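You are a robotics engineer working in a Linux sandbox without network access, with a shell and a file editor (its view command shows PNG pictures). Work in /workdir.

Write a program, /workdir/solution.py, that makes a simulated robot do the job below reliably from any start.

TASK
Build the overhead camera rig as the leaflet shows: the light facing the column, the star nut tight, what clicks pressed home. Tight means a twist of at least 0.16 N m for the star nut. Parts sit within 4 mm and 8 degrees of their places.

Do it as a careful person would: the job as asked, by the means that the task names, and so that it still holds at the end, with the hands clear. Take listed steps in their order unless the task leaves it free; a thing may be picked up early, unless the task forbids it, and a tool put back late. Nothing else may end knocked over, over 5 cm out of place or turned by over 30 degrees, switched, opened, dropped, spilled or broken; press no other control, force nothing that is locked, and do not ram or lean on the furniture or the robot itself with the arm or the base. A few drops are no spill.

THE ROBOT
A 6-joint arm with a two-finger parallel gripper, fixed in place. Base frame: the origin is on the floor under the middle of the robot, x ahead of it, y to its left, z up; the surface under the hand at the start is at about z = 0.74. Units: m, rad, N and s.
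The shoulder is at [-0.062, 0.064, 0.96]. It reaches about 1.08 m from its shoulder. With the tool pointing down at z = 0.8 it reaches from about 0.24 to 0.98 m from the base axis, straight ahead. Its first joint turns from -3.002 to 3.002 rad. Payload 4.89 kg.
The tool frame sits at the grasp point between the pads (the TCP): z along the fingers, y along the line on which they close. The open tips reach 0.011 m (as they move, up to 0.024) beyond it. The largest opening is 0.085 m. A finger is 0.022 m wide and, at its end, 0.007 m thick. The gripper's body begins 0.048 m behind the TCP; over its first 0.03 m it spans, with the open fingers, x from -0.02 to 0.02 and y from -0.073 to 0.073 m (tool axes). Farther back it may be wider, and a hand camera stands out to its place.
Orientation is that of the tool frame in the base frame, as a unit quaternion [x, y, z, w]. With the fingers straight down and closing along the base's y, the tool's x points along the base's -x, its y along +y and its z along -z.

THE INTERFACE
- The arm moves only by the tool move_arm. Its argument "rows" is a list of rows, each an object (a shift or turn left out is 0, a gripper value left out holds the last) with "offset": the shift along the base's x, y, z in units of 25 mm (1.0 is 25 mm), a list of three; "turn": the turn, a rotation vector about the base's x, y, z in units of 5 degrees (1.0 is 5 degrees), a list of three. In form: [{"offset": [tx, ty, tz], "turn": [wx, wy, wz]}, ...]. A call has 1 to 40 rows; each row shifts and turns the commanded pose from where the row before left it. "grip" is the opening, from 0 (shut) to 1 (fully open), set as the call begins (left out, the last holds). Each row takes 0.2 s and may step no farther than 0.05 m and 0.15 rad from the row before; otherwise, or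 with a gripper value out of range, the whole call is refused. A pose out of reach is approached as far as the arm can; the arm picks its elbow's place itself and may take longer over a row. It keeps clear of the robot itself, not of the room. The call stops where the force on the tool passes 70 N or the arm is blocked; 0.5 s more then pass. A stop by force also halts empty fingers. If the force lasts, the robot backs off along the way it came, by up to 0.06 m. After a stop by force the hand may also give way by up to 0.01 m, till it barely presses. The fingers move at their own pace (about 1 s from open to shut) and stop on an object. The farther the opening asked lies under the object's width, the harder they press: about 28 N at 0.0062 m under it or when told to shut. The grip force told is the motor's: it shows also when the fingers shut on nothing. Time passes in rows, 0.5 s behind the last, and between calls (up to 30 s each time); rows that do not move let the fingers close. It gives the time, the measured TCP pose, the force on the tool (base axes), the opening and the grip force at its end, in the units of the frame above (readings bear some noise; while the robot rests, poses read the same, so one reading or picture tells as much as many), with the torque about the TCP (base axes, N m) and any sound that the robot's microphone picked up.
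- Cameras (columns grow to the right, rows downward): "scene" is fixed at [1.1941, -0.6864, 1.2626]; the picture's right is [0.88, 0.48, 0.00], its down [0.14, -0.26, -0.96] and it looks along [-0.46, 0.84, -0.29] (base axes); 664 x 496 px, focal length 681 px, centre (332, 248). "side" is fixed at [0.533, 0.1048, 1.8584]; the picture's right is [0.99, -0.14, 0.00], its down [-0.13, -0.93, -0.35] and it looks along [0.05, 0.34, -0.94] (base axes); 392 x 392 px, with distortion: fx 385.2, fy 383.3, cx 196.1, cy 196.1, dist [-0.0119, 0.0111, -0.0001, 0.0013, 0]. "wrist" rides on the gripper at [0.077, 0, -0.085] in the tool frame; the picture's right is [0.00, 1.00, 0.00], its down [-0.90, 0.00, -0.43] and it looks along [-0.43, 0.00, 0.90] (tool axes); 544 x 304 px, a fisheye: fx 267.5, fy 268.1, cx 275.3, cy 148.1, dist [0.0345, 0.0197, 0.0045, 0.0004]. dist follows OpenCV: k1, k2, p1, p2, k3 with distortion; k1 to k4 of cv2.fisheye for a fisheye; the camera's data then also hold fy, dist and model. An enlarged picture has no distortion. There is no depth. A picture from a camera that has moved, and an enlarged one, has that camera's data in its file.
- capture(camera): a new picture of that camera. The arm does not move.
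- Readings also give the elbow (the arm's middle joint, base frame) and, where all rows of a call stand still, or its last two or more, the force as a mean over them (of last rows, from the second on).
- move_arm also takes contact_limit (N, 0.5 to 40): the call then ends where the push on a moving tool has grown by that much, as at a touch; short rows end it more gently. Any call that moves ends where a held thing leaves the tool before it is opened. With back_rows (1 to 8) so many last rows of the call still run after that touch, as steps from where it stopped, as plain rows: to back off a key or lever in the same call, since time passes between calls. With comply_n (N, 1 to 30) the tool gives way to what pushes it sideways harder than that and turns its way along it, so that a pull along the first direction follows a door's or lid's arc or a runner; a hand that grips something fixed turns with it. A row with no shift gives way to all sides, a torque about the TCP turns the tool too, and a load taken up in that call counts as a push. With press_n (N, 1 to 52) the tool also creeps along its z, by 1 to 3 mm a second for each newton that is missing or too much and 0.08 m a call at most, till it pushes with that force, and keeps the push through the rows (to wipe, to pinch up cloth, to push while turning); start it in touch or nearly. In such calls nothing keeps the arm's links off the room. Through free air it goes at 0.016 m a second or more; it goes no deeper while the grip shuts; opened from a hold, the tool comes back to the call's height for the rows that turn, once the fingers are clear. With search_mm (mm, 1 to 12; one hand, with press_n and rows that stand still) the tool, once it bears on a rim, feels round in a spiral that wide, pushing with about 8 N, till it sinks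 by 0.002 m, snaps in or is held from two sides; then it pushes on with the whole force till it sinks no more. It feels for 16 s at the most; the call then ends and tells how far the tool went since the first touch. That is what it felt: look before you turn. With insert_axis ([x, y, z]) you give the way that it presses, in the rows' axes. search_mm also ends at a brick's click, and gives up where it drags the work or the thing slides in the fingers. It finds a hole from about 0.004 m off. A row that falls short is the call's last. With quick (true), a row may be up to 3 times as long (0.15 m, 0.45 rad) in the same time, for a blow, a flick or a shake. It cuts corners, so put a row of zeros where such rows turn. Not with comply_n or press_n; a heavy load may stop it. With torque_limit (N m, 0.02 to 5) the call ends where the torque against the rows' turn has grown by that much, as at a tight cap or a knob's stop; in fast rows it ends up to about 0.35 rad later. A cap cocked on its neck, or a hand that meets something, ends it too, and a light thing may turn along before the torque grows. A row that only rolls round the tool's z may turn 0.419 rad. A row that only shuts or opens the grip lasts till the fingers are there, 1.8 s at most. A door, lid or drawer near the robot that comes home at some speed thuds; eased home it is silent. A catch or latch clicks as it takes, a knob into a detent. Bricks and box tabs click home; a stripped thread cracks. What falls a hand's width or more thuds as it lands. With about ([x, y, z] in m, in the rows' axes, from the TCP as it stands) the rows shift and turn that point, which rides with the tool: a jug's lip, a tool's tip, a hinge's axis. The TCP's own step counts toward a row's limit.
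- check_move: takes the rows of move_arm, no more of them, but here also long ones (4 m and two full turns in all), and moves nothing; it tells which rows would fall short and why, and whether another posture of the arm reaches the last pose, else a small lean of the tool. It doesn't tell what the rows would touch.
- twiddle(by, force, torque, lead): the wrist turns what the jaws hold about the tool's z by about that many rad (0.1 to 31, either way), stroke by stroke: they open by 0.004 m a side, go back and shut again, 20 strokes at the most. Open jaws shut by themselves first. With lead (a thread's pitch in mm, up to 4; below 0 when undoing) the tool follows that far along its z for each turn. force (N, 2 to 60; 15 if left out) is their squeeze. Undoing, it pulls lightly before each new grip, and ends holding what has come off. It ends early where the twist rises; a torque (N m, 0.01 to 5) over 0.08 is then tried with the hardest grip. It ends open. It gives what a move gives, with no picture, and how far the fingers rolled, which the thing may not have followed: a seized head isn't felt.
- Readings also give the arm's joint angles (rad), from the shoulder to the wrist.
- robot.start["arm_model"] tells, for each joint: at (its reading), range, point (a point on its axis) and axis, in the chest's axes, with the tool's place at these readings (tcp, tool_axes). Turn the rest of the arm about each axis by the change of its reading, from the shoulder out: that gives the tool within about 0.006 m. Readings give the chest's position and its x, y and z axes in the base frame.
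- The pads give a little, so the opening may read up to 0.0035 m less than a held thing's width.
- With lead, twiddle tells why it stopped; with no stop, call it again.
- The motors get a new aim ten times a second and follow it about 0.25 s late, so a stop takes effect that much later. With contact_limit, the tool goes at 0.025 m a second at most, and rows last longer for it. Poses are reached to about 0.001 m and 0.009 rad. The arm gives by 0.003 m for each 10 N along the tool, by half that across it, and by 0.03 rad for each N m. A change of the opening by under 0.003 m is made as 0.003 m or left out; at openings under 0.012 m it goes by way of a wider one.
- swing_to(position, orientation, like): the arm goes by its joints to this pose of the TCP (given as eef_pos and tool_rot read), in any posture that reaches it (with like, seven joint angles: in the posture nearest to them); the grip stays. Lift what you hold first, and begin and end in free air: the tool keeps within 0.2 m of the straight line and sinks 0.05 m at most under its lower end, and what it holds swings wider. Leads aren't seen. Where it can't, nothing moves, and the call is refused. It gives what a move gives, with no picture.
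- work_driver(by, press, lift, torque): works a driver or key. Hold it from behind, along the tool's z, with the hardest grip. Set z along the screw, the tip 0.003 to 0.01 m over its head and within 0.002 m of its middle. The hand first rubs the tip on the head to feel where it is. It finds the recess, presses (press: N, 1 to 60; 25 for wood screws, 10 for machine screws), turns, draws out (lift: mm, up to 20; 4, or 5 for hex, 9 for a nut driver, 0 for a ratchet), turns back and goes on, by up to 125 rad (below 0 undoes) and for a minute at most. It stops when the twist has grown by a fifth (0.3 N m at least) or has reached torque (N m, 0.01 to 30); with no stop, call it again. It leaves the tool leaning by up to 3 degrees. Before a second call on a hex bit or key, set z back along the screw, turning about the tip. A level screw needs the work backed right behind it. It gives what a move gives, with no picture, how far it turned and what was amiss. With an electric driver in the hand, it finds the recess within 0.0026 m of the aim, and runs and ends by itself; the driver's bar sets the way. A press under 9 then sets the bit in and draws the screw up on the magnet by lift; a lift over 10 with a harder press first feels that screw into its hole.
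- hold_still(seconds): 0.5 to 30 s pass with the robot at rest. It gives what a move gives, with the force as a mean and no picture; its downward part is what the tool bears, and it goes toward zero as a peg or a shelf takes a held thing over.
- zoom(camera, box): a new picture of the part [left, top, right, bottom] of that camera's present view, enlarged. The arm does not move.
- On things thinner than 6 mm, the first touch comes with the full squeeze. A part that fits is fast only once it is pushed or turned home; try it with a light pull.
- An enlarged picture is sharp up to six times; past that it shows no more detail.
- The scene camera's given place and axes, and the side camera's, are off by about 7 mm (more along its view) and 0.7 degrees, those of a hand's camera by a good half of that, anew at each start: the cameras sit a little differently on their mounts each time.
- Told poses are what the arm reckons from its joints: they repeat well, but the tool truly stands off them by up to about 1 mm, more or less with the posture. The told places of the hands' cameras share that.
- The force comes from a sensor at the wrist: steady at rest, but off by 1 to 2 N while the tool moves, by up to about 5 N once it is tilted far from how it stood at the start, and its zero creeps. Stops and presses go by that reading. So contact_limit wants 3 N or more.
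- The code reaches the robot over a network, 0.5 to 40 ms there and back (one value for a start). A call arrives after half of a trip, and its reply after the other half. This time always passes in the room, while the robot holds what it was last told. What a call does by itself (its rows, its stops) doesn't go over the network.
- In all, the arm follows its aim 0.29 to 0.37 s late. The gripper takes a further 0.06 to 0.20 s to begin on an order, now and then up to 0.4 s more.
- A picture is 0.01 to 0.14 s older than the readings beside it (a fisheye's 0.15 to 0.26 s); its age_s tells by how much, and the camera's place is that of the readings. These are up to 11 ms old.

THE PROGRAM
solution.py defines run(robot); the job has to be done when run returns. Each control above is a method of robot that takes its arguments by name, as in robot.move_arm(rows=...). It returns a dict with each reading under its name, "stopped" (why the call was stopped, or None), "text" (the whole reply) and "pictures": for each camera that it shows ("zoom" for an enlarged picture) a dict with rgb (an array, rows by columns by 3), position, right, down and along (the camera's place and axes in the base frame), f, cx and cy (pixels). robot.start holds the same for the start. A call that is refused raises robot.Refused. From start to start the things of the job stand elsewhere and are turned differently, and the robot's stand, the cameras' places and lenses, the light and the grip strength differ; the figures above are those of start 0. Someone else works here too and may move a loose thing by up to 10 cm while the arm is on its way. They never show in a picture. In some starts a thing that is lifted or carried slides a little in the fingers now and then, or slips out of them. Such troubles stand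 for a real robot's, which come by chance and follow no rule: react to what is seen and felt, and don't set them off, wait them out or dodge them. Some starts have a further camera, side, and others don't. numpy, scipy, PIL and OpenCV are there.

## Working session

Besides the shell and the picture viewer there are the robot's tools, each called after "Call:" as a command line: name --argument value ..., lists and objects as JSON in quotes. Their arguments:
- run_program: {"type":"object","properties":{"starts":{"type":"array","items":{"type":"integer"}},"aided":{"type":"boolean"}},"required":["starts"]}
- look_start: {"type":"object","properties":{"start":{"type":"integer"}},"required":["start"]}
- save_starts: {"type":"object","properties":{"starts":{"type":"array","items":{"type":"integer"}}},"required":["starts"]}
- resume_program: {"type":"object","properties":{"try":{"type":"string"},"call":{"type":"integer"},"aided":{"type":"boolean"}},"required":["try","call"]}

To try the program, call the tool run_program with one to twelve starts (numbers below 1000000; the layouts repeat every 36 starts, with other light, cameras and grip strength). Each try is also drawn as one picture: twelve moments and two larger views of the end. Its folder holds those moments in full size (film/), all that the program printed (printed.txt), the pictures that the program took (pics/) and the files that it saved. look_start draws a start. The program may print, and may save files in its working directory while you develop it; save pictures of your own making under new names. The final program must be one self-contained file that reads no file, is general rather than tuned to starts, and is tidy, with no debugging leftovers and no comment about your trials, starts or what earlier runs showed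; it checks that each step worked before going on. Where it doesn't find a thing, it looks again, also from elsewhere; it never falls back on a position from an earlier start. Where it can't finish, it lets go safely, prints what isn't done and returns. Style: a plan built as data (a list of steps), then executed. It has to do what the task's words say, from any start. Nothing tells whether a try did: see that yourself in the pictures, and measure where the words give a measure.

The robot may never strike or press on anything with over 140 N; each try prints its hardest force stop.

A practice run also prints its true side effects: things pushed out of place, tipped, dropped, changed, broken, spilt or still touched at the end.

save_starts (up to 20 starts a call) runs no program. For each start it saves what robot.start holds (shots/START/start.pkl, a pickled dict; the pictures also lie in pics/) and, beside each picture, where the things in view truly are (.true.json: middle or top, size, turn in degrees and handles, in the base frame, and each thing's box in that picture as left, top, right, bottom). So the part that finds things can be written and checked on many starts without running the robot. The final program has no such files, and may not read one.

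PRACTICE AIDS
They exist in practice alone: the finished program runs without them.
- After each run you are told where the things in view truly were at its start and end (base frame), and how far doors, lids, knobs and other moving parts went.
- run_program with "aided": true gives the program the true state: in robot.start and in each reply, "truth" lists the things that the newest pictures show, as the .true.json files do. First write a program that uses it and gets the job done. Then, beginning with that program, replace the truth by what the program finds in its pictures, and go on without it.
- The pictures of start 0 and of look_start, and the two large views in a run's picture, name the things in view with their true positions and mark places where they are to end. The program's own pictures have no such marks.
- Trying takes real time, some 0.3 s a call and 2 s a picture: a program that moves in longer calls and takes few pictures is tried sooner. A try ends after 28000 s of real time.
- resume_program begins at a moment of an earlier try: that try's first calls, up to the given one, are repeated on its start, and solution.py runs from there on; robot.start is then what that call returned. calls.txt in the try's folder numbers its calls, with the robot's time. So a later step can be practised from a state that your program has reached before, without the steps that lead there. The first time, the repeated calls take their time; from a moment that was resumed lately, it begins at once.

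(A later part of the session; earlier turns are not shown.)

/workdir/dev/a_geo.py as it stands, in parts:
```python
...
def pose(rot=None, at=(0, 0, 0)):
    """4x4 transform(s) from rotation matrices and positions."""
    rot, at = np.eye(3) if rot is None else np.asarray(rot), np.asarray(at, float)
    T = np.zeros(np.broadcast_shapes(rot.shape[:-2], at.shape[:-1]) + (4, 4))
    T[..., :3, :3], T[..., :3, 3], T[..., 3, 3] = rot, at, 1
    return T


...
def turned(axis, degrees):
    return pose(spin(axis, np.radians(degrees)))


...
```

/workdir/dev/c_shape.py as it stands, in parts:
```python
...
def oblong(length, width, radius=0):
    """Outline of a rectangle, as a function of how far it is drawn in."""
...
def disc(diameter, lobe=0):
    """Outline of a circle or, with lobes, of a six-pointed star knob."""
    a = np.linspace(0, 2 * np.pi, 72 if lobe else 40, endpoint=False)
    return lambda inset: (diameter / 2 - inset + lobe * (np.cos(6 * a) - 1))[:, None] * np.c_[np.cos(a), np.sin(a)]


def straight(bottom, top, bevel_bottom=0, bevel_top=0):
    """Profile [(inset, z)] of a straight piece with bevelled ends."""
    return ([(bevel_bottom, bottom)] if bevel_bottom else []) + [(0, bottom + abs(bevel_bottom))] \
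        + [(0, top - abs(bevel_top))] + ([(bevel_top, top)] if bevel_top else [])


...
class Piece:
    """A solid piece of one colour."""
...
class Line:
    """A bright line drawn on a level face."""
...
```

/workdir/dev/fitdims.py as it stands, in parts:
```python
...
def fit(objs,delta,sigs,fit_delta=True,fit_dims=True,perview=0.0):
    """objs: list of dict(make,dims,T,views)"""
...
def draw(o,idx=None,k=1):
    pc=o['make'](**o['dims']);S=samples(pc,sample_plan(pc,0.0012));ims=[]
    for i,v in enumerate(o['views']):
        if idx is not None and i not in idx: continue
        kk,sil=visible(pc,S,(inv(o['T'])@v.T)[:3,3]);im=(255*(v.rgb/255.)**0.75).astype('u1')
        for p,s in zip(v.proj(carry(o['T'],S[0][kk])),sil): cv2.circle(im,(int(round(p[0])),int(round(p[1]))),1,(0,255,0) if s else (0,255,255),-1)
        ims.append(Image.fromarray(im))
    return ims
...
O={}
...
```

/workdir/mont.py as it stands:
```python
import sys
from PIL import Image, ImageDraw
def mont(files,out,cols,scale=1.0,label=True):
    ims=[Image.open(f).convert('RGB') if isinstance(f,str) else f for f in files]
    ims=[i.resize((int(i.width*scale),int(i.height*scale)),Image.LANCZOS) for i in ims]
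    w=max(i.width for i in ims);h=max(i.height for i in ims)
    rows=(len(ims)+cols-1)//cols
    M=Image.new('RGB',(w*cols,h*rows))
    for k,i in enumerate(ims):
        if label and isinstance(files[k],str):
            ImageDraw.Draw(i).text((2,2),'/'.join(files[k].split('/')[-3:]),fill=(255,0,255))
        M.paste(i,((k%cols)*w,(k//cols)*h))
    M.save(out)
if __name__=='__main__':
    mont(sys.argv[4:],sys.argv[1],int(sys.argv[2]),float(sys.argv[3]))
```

View /tmp/m.png

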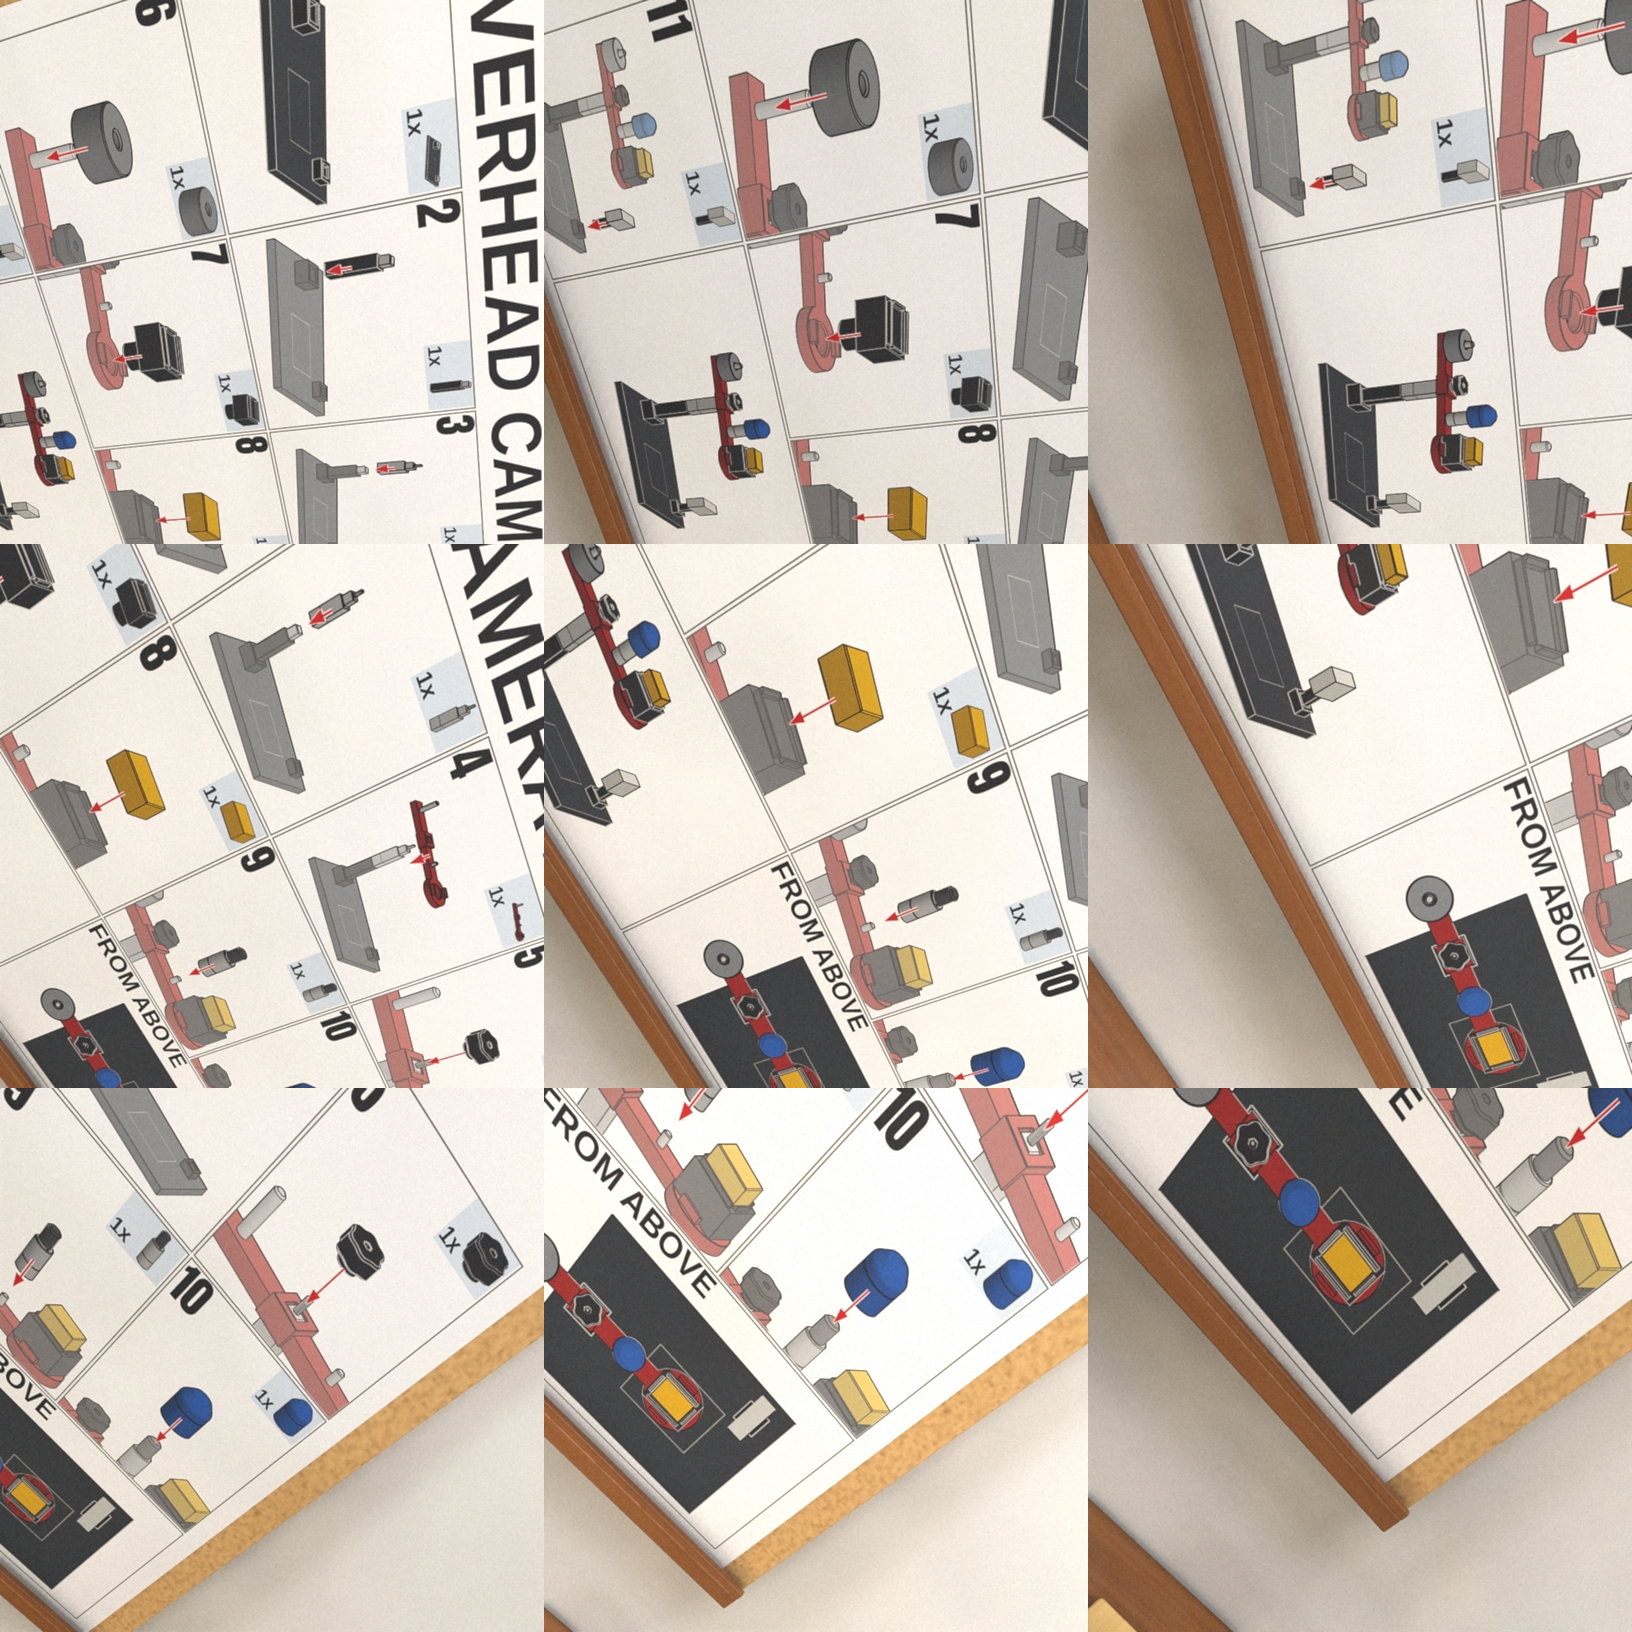

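```bash
cd /workdir && python3 - <<'E'
import pickle,sys
sys.path.insert(0,'.')
from mont import mont
from PIL import Image
L=pickle.load(open('runs/007_start4/log.pkl','rb'))
idx=[0,9,13,17,21,22,25,26,30,31,35,39,43,47,48,51,55,58,59,62]
ims=[Image.fromarray(L[i]['pic']['rgb']) for i in idx]
L=pickle.load(open('runs/007_start18/log.pkl','rb'))
ims+=[Image.fromarray(L[i]['pic']['rgb']) for i in (8,10,12,14,15)]
mont(ims,'/tmp/m.png',5,0.65)
E
python3 mont.py /tmp/m2.png 4 0.8 shots/{0,1,2,3,5,7,8,12,13,15,17,18}/pics/*wrist.png
```

```text
(no output)
```

View /tmp/m.png

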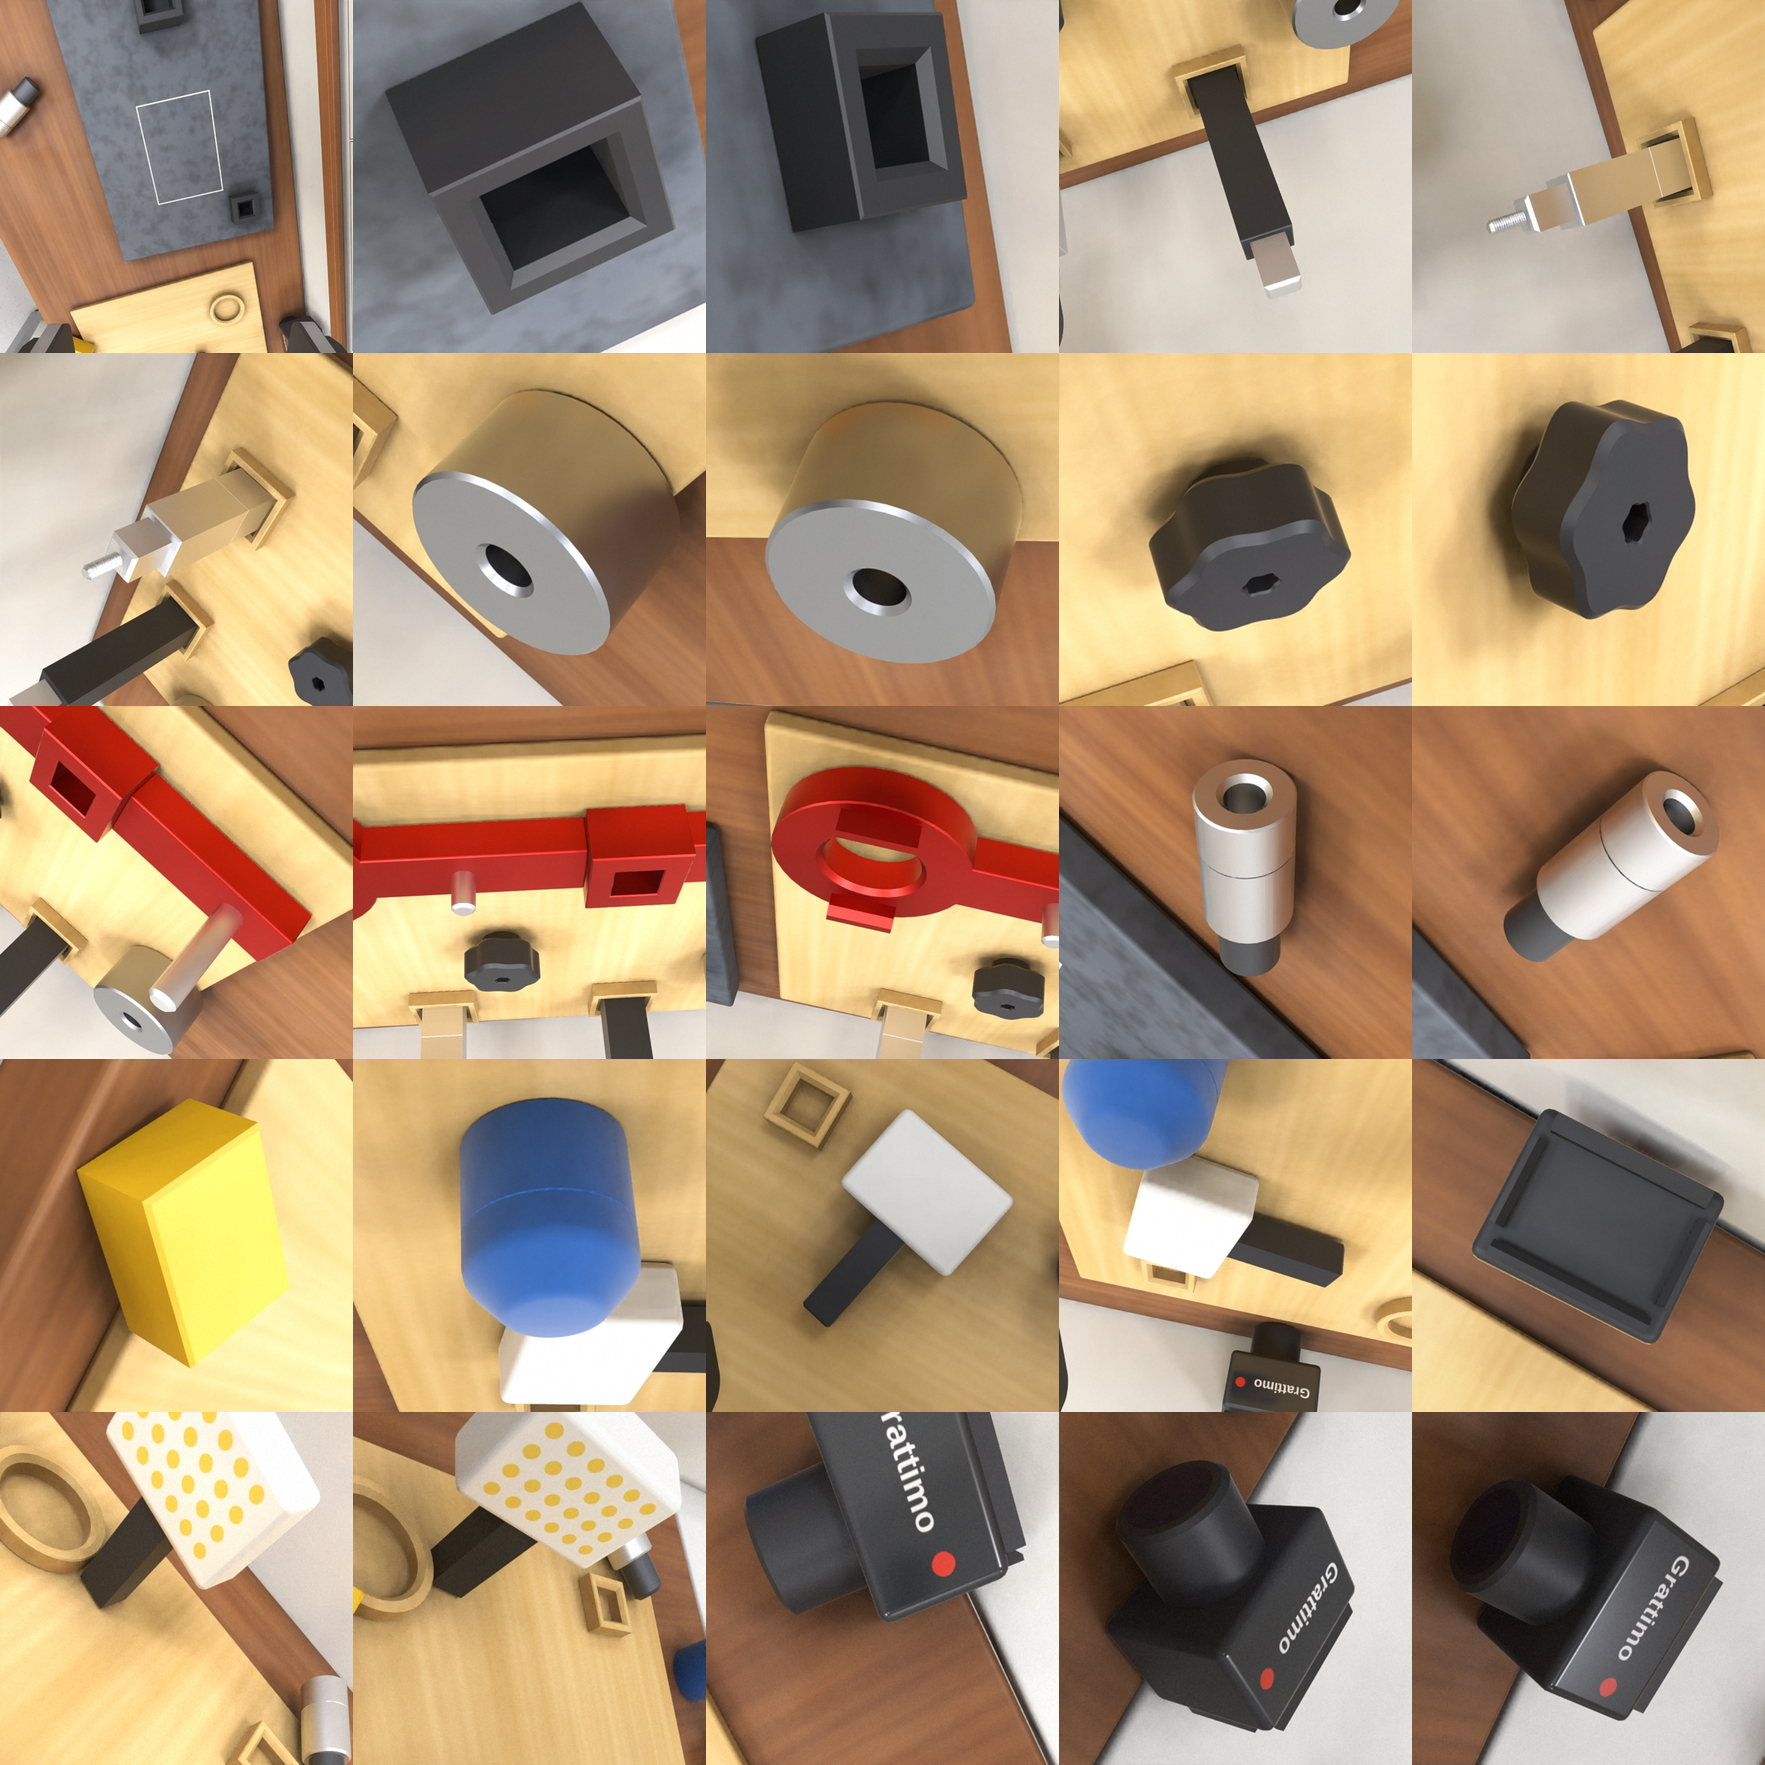

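View /tmp/m2.png

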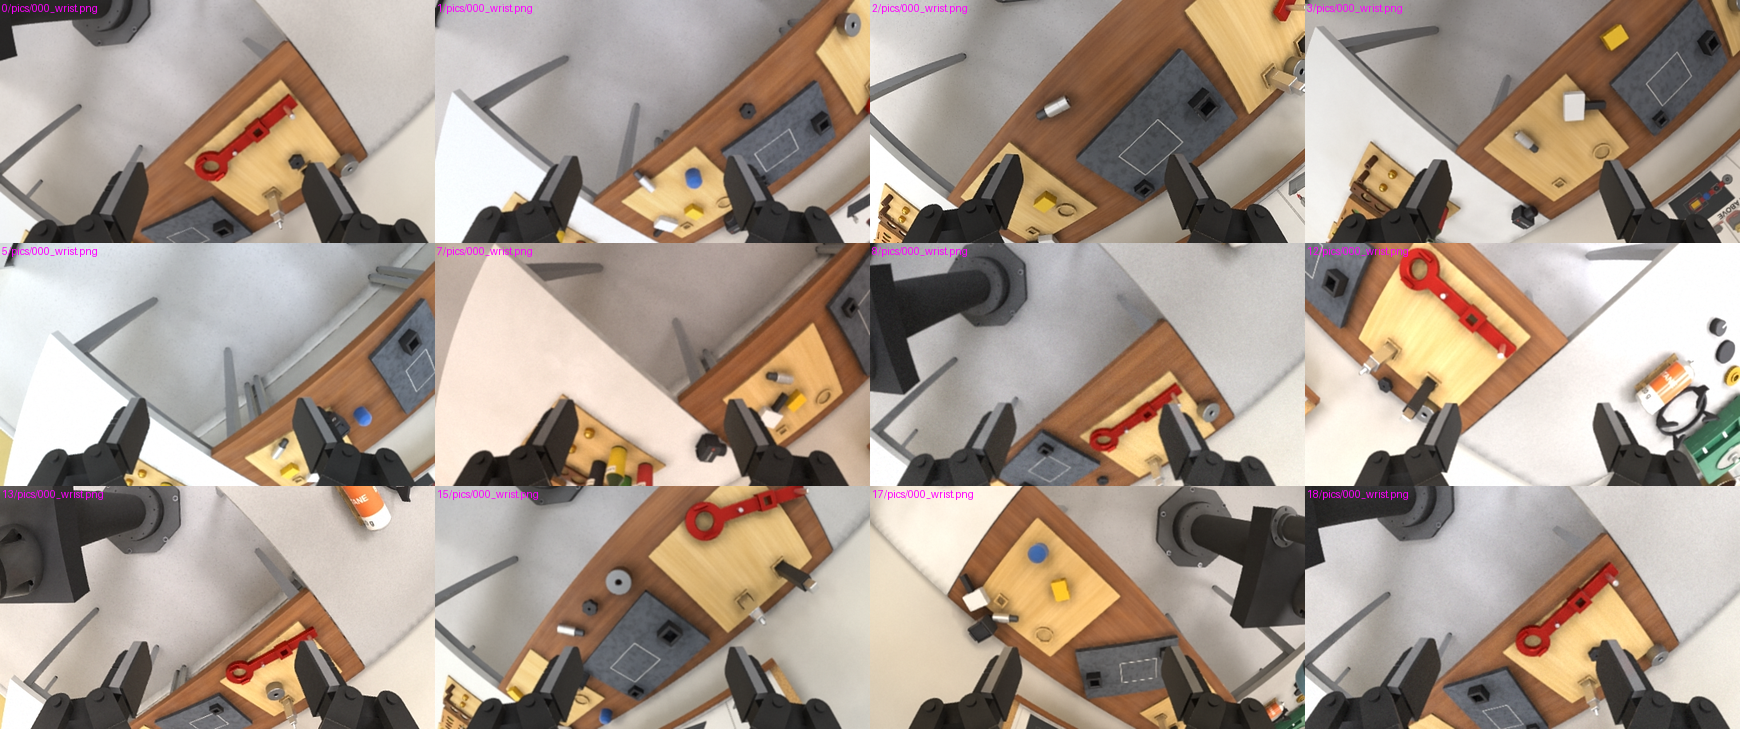

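Call:
save_starts --starts '[36,37,38,39,40,41,42,43,44,45,46,47,48,49,50,51,52,53,54,55]'

```text
shots/36: start.pkl, pics/000_scene.true.json, pics/000_wrist.true.json, pics/000_side.true.json
shots/37: start.pkl, pics/000_scene.true.json, pics/000_wrist.true.json, pics/000_side.true.json
shots/38: start.pkl, pics/000_scene.true.json, pics/000_wrist.true.json, pics/000_side.true.json
shots/39: start.pkl, pics/000_scene.true.json, pics/000_wrist.true.json, pics/000_side.true.json
shots/40: start.pkl, pics/000_scene.true.json, pics/000_wrist.true.json, pics/000_side.true.json
shots/41: start.pkl, pics/000_scene.true.json, pics/000_wrist.true.json, pics/000_side.true.json
shots/42: start.pkl, pics/000_scene.true.json, pics/000_wrist.true.json, pics/000_side.true.json
shots/43: start.pkl, pics/000_scene.true.json, pics/000_wrist.true.json, pics/000_side.true.json
shots/44: start.pkl, pics/000_scene.true.json, pics/000_wrist.true.json, pics/000_side.true.json
shots/45: start.pkl, pics/000_scene.true.json, pics/000_wrist.true.json, pics/000_side.true.json
shots/46: start.pkl, pics/000_scene.true.json, pics/000_wrist.true.json, pics/000_side.true.json
shots/47: start.pkl, pics/000_scene.true.json, pics/000_wrist.true.json, pics/000_side.true.json
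shots/48: start.pkl, pics/000_scene.true.json, pics/000_wrist.true.json, pics/000_side.true.json
shots/49: start.pkl, pics/000_scene.true.json, pics/000_wrist.true.json, pics/000_side.true.json
shots/50: start.pkl, pics/000_scene.true.json, pics/000_wrist.true.json, pics/000_side.true.json
shots/51: start.pkl, pics/000_scene.true.json, pics/000_wrist.true.json, pics/000_side.true.json
shots/52: start.pkl, pics/000_scene.true.json, pics/000_wrist.true.json, pics/000_side.true.json
shots/53: start.pkl, pics/000_scene.true.json, pics/000_wrist.true.json, pics/000_side.true.json
shots/54: start.pkl, pics/000_scene.true.json, pics/000_wrist.true.json, pics/000_side.true.json
shots/55: start.pkl, pics/000_scene.true.json, pics/000_wrist.true.json, pics/000_side.true.json
```

```bash
cd /workdir && python3 mont.py /tmp/m2.png 4 0.7 shots/{5,7,8,12,13,17,18,1,41,43,48,53}/pics/*scene.png; python3 - <<'E'
import pickle,numpy as np
d=pickle.load(open('shots/0/start.pkl','rb'))
print(d['arm_model']['range']);print({k:v for k,v in d.items() if k not in('pictures','arm_model','text')})
print({k:v for k,v in d['pictures']['wrist'].items() if k!='rgb'})
L=pickle.load(open('runs/007_start4/log.pkl','rb'))
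print(L[3]['last']);print({k:v for k,v in L[3]['pic'].items() if k!='rgb'})
E
```

```text
[[-2.96706, 2.96706], [-1.65806, 1.95477], [0.0, 0.0], [0.03491, 2.86234], [-1.15192, 4.76475], [-2.96706, 2.96706], [-3.05433, 3.05433]]
{'stopped': None, 'time_s': 0.0, 'eef_pos': [0.2119, 0.5764, 1.0229], 'tool_rot': [-0.001, 1.0, 0.001, 0.001], 'wrist_force': [0.0, 0.0, 0.0], 'ft_torque': [0.0, 0.0, 0.0], 'width': 0.0851, 'gripper_force': 0.1, 'joint angles': [1.087, 0.246, 0.0, 1.602, 1.85, 1.571, 1.086], 'elbow': [0.1019, 0.0952, 1.3719], 'chest position': [-0.0002, -0.0001, 0.96], 'chest axes': [[1.0, 0.0, 0.0], [0.0, 1.0, 0.0], [0.0, 0.0, 1.0]]}
{'position': array([0.1358, 0.5763, 1.1071]), 'right': array([-1.9e-03,  1.0e+00,  6.0e-04]), 'down': array([0.9023, 0.0015, 0.4313]), 'along': array([ 0.4313,  0.0013, -0.9023]), 'f': 267.5, 'cx': 275.3, 'cy': 148.1, 'fy': 268.1, 'dist': array([0.0345, 0.0197, 0.0045, 0.0004]), 'model': 'fisheye', 'age_s': 0.197}
{'stopped': None, 'text': 'time_s: 13.7\neef_pos: [0.4179, 0.4471, 0.8907]\ntool_rot: [0.922, 0.073, 0.329, 0.189]\nwrist_force: [0.3, -1.0, 0.5]\nmean force: [0.35, -1.0, 0.42]\nft_torque: [0.13, 0.11, 0.09]\nwidth: 0.0852\ngripper_force: 0.0\njoint angles: [0.953, 0.454, 0.0, 1.97, 2.594, 2.334, -2.414]\nelbow: [0.1619, 0.156, 1.3423]\nchest position: [0.0001, 0.0002, 0.9599]\nchest axes: [[1.0, 0.0, 0.0], [0.0, 1.0, 0.0], [0.0, 0.0, 1.0]]', 'time_s': 13.7, 'eef_pos': [0.4179, 0.4471, 0.8907], 'tool_rot': [0.922, 0.073, 0.329, 0.189], 'wrist_force': [0.3, -1.0, 0.5], 'mean force': [0.35, -1.0, 0.42], 'ft_torque': [0.13, 0.11, 0.09], 'width': 0.0852, 'gripper_force': 0.0, 'joint angles': [0.953, 0.454, 0.0, 1.97, 2.594, 2.334, -2.414], 'elbow': [0.1619, 0.156, 1.3423], 'chest position': [0.0001, 0.0002, 0.9599], 'chest axes':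 [[1.0, 0.0, 0.0], [0.0, 1.0, 0.0], [0.0, 0.0, 1.0]], 'truth': [{'name': 'slate stand', 'centre': [0.635, 0.394, 0.762], 'size': [0.26, 0.18, 0.044], 'yaw': -48.0, 'tilt': 0, 'foot_top_z': [0.74, 0.784]}, {'name': 'red boom', 'centre': [0.359, 0.518, 0.775], 'size': [0.239, 0.066, 0.054], 'yaw': -46.0, 'tilt': 0, 'foot_top_z': [0.748, 0.802]}, {'name': 'counterweight', 'centre': [0.364, 0.674, 0.762], 'size': [0.046, 0.046, 0.028], 'yaw': 142.0, 'tilt': 0, 'foot_top_z': [0.748, 0.776]}, {'name': 'small camera', 'centre': [0.905, 0.255, 0.771], 'size': [0.054, 0.044, 0.063], 'yaw': 138.0, 'tilt': 0, 'foot_top_z': [0.74, 0.803]}, {'name': 'black column', 'centre': [0.441, 0.664, 0.806], 'size': [0.022, 0.022, 0.116], 'yaw': -46.0, 'tilt': 0, 'foot_top_z': [0.748, 0.864]}, {'name': 'silver column', 'centre': [0.51, 0.592, 0.798], 'size': [0.022, 0.022, 0.1], 'yaw': -46.0, 'tilt': 0, 'foot_top_z': [0.748, 0.848]}, {'name': 'star nut', 'centre': [0.427, 0.563, 0.758], 'size': [0.033, 0.033, 0.02], 'yaw': -177.0, 'tilt': 0, 'foot_top_z': [0.748, 0.768]}, {'name': 'battery pack', 'centre': [0.656, 0.091, 0.756], 'size': [0.042, 0.03, 0.022], 'yaw': -173.0, 'tilt': 13, 'foot_top_z': [0.74, 0.773]}, {'name': 'microphone', 'centre': [0.493, 0.328, 0.751], 'size': [0.022, 0.022, 0.06], 'yaw': 71.0, 'tilt': 90, 'foot_top_z': [0.74, 0.762]}, {'name': 'foam windscreen', 'centre': [0.798, 0.048, 0.768], 'size': [0.036, 0.036, 0.041], 'yaw': 19.0, 'tilt': 0, 'foot_top_z': [0.748, 0.789]}, {'name': 'video light', 'centre': [0.833, 0.128, 0.758], 'size': [0.02, 0.056, 0.085], 'yaw': 125.0, 'tilt': 90, 'foot_top_z': [0.748, 0.768]}, {'name': 'column board', 'centre': [0.417, 0.573, 0.748], 'size': [0.25, 0.24, 0.016], 'yaw': -46.0, 'tilt': 0, 'foot_top_z': [0.74, 0.756]}, {'name': 'leaflet',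 'centre': [0.699, 0.467, 1.05], 'size': [0.42, 0.3, 0.001], 'yaw': -45.0, 'tilt': 84, 'foot_top_z': [0.901, 1.199]}]}
{'position': array([0.4232, 0.4932, 0.9952]), 'right': array([ 0.0107, -0.918 ,  0.3965]), 'down': array([-0.9709, -0.1045, -0.2156]), 'along': array([ 0.2393, -0.3826, -0.8924]), 'f': 472.7, 'cx': 273.8, 'cy': 419.6, 'age_s': 0.192}
```

View /tmp/m2.png

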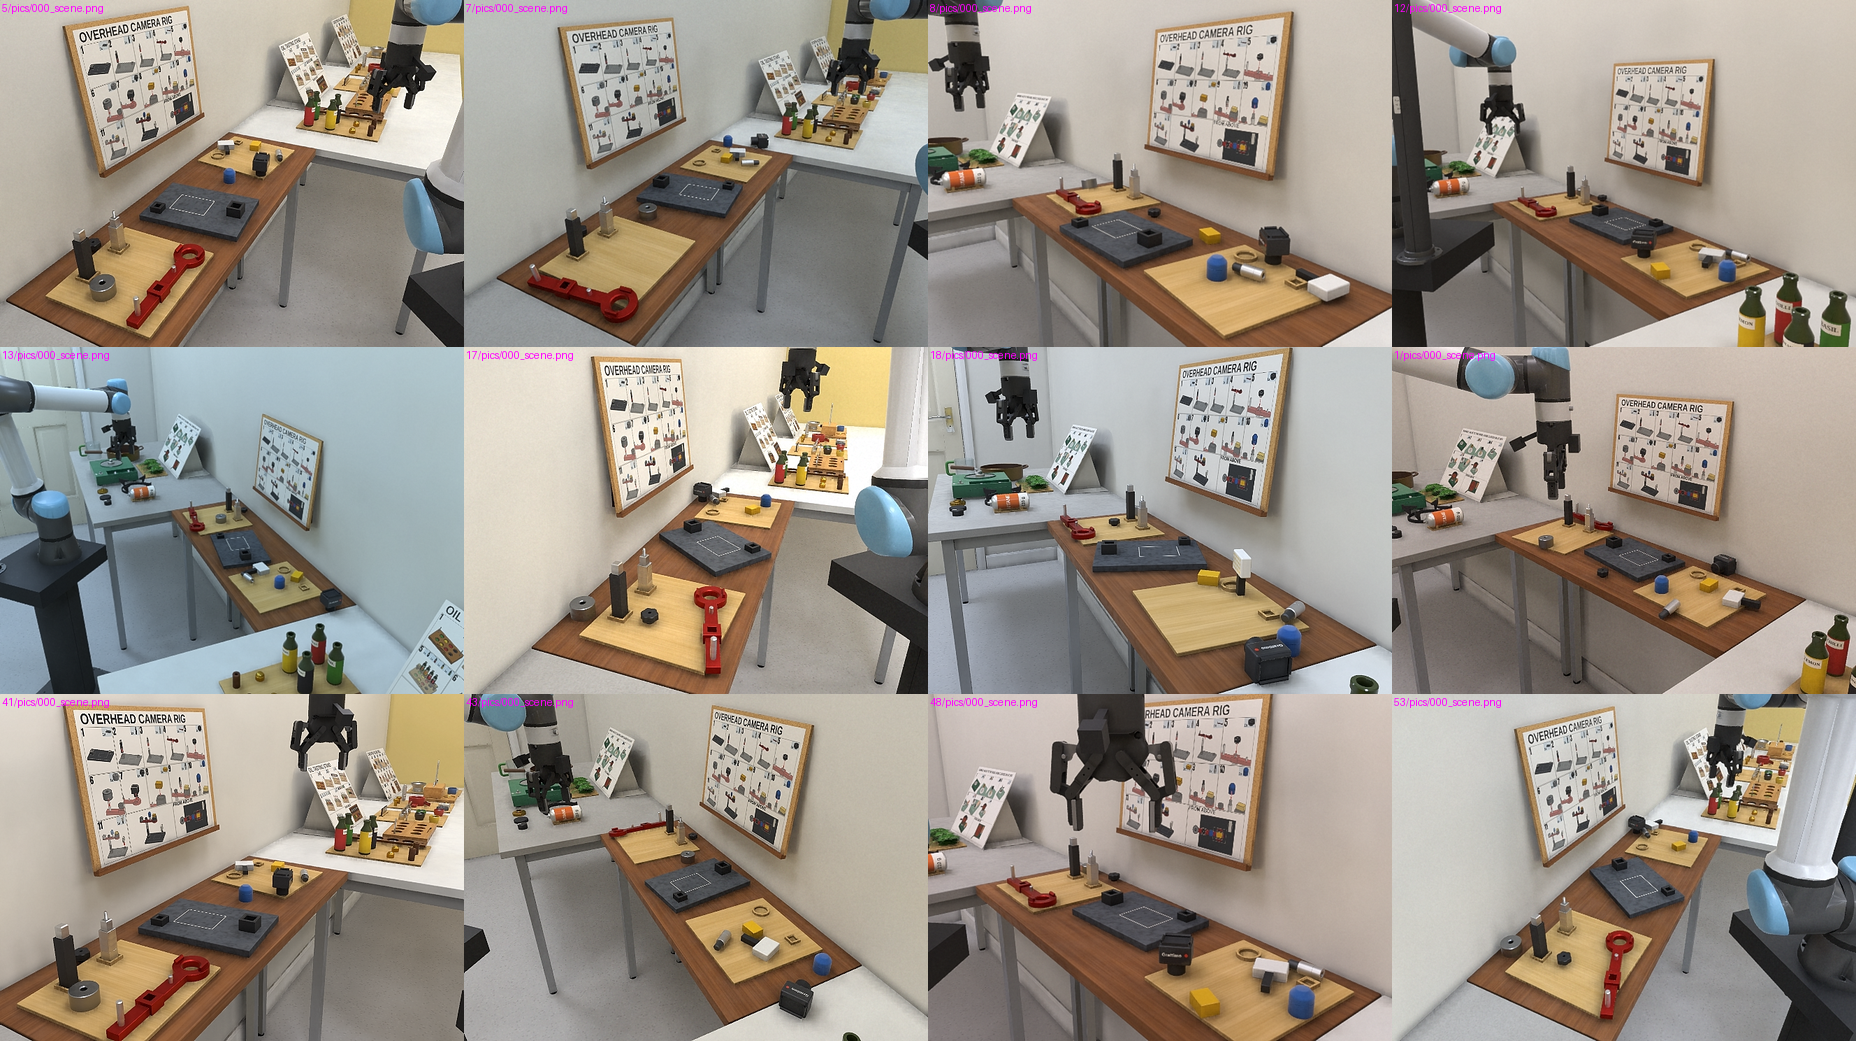

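```bash
cd /workdir && cat > dev/fd3.py <<'E'
import sys;sys.path[:0]=['.','dev']
from fitdims import *
o=O['stand']
allv=o['views']
def rect(rl,rw,t): return [Line(oblong(rl,rw),18,t,(25,0))]
r=dict(o,make=rect,dims=dict(rl=96,rw=72,t=1.5),views=allv[:8])
d=fit([r],np.zeros(6),[.008,.008,.006,.005,.004,.003,.002],fit_dims=False)
d=fit([r],d,[.002,.002,.001,.001,.0005,.0005,.0003,.0003])
o['T']=r['T'];o['dims'].update(r['dims']);o['dims'].update(x2=95,s1=37,h1=22.7,c1=2,s2=28.7,h2=14.7,c2=2,b=34)
d=fit([o],d,[.002,.002,.001,.001,.0005,.0005,.0003,.0003,.0002],fit_delta=False,perview=0.05)
d=fit([o],d,[.0005,.0005,.0003,.0003,.0002],fit_delta=True,perview=0.05)
ims=draw(o,[0,9,13,14])
def black(w,h,p,top): return [Piece('k',oblong(w,w),straight(8,h,0,0.3)),Piece('m',oblong(p,p),straight(h,top,0,2.0))]
def silver(w,h,p,h2,d): return [Piece('m',oblong(w,w),straight(8,h,0,0.3)),Piece('m',oblong(p,p),straight(h,h2,0,2)),Piece('m',disc(d),straight(h2,100,0,1))]
O['black'].update(make=black,dims=dict(w=22,h=96,p=15,top=116))
O['silver'].update(make=silver,dims=dict(w=22,h=66,p=15,h2=84,d=6))
O['mic']['T']=O['mic']['T']@pose(None,[0,0,.03])@turned(X,180)@pose(None,[0,0,-.03])
for k in ['black','silver','mic','boom']:
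    fit([O[k]],d,[.002,.002,.0015],False,False)
    fit([O[k]],d,[.0015,.001,.001,.0007,.0005,.0005,.0003,.0003,.0002],False,True,perview=0.05)
    ims+=draw(O[k],[1,2] if k!='boom' else [5,9])
mont(ims,'/tmp/m.png',4,0.85)
E
python3 dev/fd3.py
```

```text
rms 0.20925674648243256 delta [-2.16  1.34 -3.59] [0.17 0.1  0.28]
slate stand [634.26 395.14 740.01] [-47.91   0.08  -0.41] {'rl': 96.0, 'rw': 72.0, 't': 1.5} own [0. 0. 0.]
rms 0.13136645211076514 delta [-2.02  1.39 -1.84] [0.24 0.08 0.23]
slate stand [634.3  395.19 739.69] [-47.89  -0.04   0.  ] {'rl': 95.18, 'rw': 71.13, 't': 1.66} own [0. 0. 0.]
rms 0.16543215601704658 delta [-2.02  1.39 -1.84] [0.24 0.08 0.23]
slate stand [634.12 395.59 740.31] [-47.89  -0.04  -0.13] {'H': 16.79, 'x1': -94.67, 's1': 36.74, 'h1': 22.69, 'c1': 1.98, 't1': 42.88, 'x2': 95.29, 'y2': 54.92, 's2': 28.7, 'h2': 14.67, 'c2': 1.93, 'rx': 25.41, 'rl': 95.33, 'rw': 71.34, 't': 1.73, 'b': 32.95} own [0.07 0.06 0.07]
rms 0.15650887162466817 delta [-1.71  1.72 -3.01] [0.25 0.05 0.22]
slate stand [634.13 395.39 740.56] [-47.87   0.03  -0.11] {'H': 17.14, 'x1': -95.05, 's1': 36.86, 'h1': 22.7, 'c1': 1.99, 't1': 43.08, 'x2': 95.21, 'y2': 55.1, 's2': 28.84, 'h2': 14.67, 'c2': 1.93, 'rx': 25.2, 'rl': 95.54, 'rw': 71.5, 't': 1.83, 'b': 33.22} own [0.04 0.12 0.04]
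rms 0.341954177453555 delta [-1.71  1.72 -3.01] [0.25 0.05 0.22]
black column [439.14 664.64 747.06] [-46.26  -0.    -0.23] {'w': 22.0, 'h': 96.0, 'p': 15.0, 'top': 116.0} own [0. 0. 0.]
rms 0.09017065036145061 delta [-1.71  1.72 -3.01] [0.25 0.05 0.22]
black column [439.33 664.92 744.85] [-46.14  -0.01   0.04] {'w': 22.0, 'h': 97.71, 'p': 15.09, 'top': 119.32} own [0.03 0.02 0.01]
rms 0.4465887052669182 delta [-1.71  1.72 -3.01] [0.25 0.05 0.22]
silver column [507.9 590.8 747. ] [-46.82  -0.76  -1.39] {'w': 22.0, 'h': 66.0, 'p': 15.0, 'h2': 84.0, 'd': 6.0} own [0. 0. 0.]
rms 0.0803456062828272 delta [-1.71  1.72 -3.01] [0.25 0.05 0.22]
silver column [508.41 592.53 744.94] [-45.87  -0.05  -0.02] {'w': 22.14, 'h': 67.66, 'p': 15.12, 'h2': 87.72, 'd': 5.61} own [0.01 0.02 0.  ]
rms 0.46508959736223293 delta [-1.71  1.72 -3.01] [0.25 0.05 0.22]
microphone [482.2  300.3  750.49] [167.45 -89.02  83.82] {'d': 22.0, 'h': 42.0, 'd2': 15.0, 'c': 2.0, 'hd': 8.0, 'hc': 2.0} own [0. 0. 0.]
rms 0.0694842964098224 delta [-1.71  1.72 -3.01] [0.25 0.05 0.22]
microphone [482.39 300.94 750.52] [162.83 -89.03  88.34] {'d': 22.15, 'h': 39.81, 'd2': 16.01, 'c': 1.91, 'hd': 8.0, 'hc': 2.01} own [0.01 0.01 0.  ]
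rms 0.4968320062274389 delta [-1.71  1.72 -3.01] [0.25 0.05 0.22]
red boom [334.96 542.35 747.77] [-46.07   0.01   0.24] {'hub': 30.0, 'hh': 20.0, 'hole': 15.0, 'bw': 22.0, 'bh': 14.0, 'x0': -86.0, 'p1': -68.0, 'd1': 8.0, 'h1': 54.0, 'p2': 57.0, 'd2': 7.0, 'h2': 28.0, 'rx': 120.0, 'rd': 66.0, 'rh': 32.0, 'rc': 2.0, 'ly': 25.0, 'll': 24.0, 'lh': 22.0} own [0. 0. 0.]
rms 0.12064757100623764 delta [-1.71  1.72 -3.01] [0.25 0.05 0.22]
red boom [334.96 542.53 748.11] [-46.08  -0.08   0.12] {'hub': 31.97, 'hh': 19.31, 'hole': 15.83, 'bw': 23.73, 'bh': 13.15, 'x0': -85.82, 'p1': -66.06, 'd1': 10.01, 'h1': 53.67, 'p2': 56.9, 'd2': 8.13, 'h2': 26.88, 'rx': 120.0, 'rd': 68.11, 'rh': 32.31, 'rc': 2.61, 'ly': 24.89, 'll': 24.17, 'lh': 19.59} own [0.09 0.04 0.02]
```

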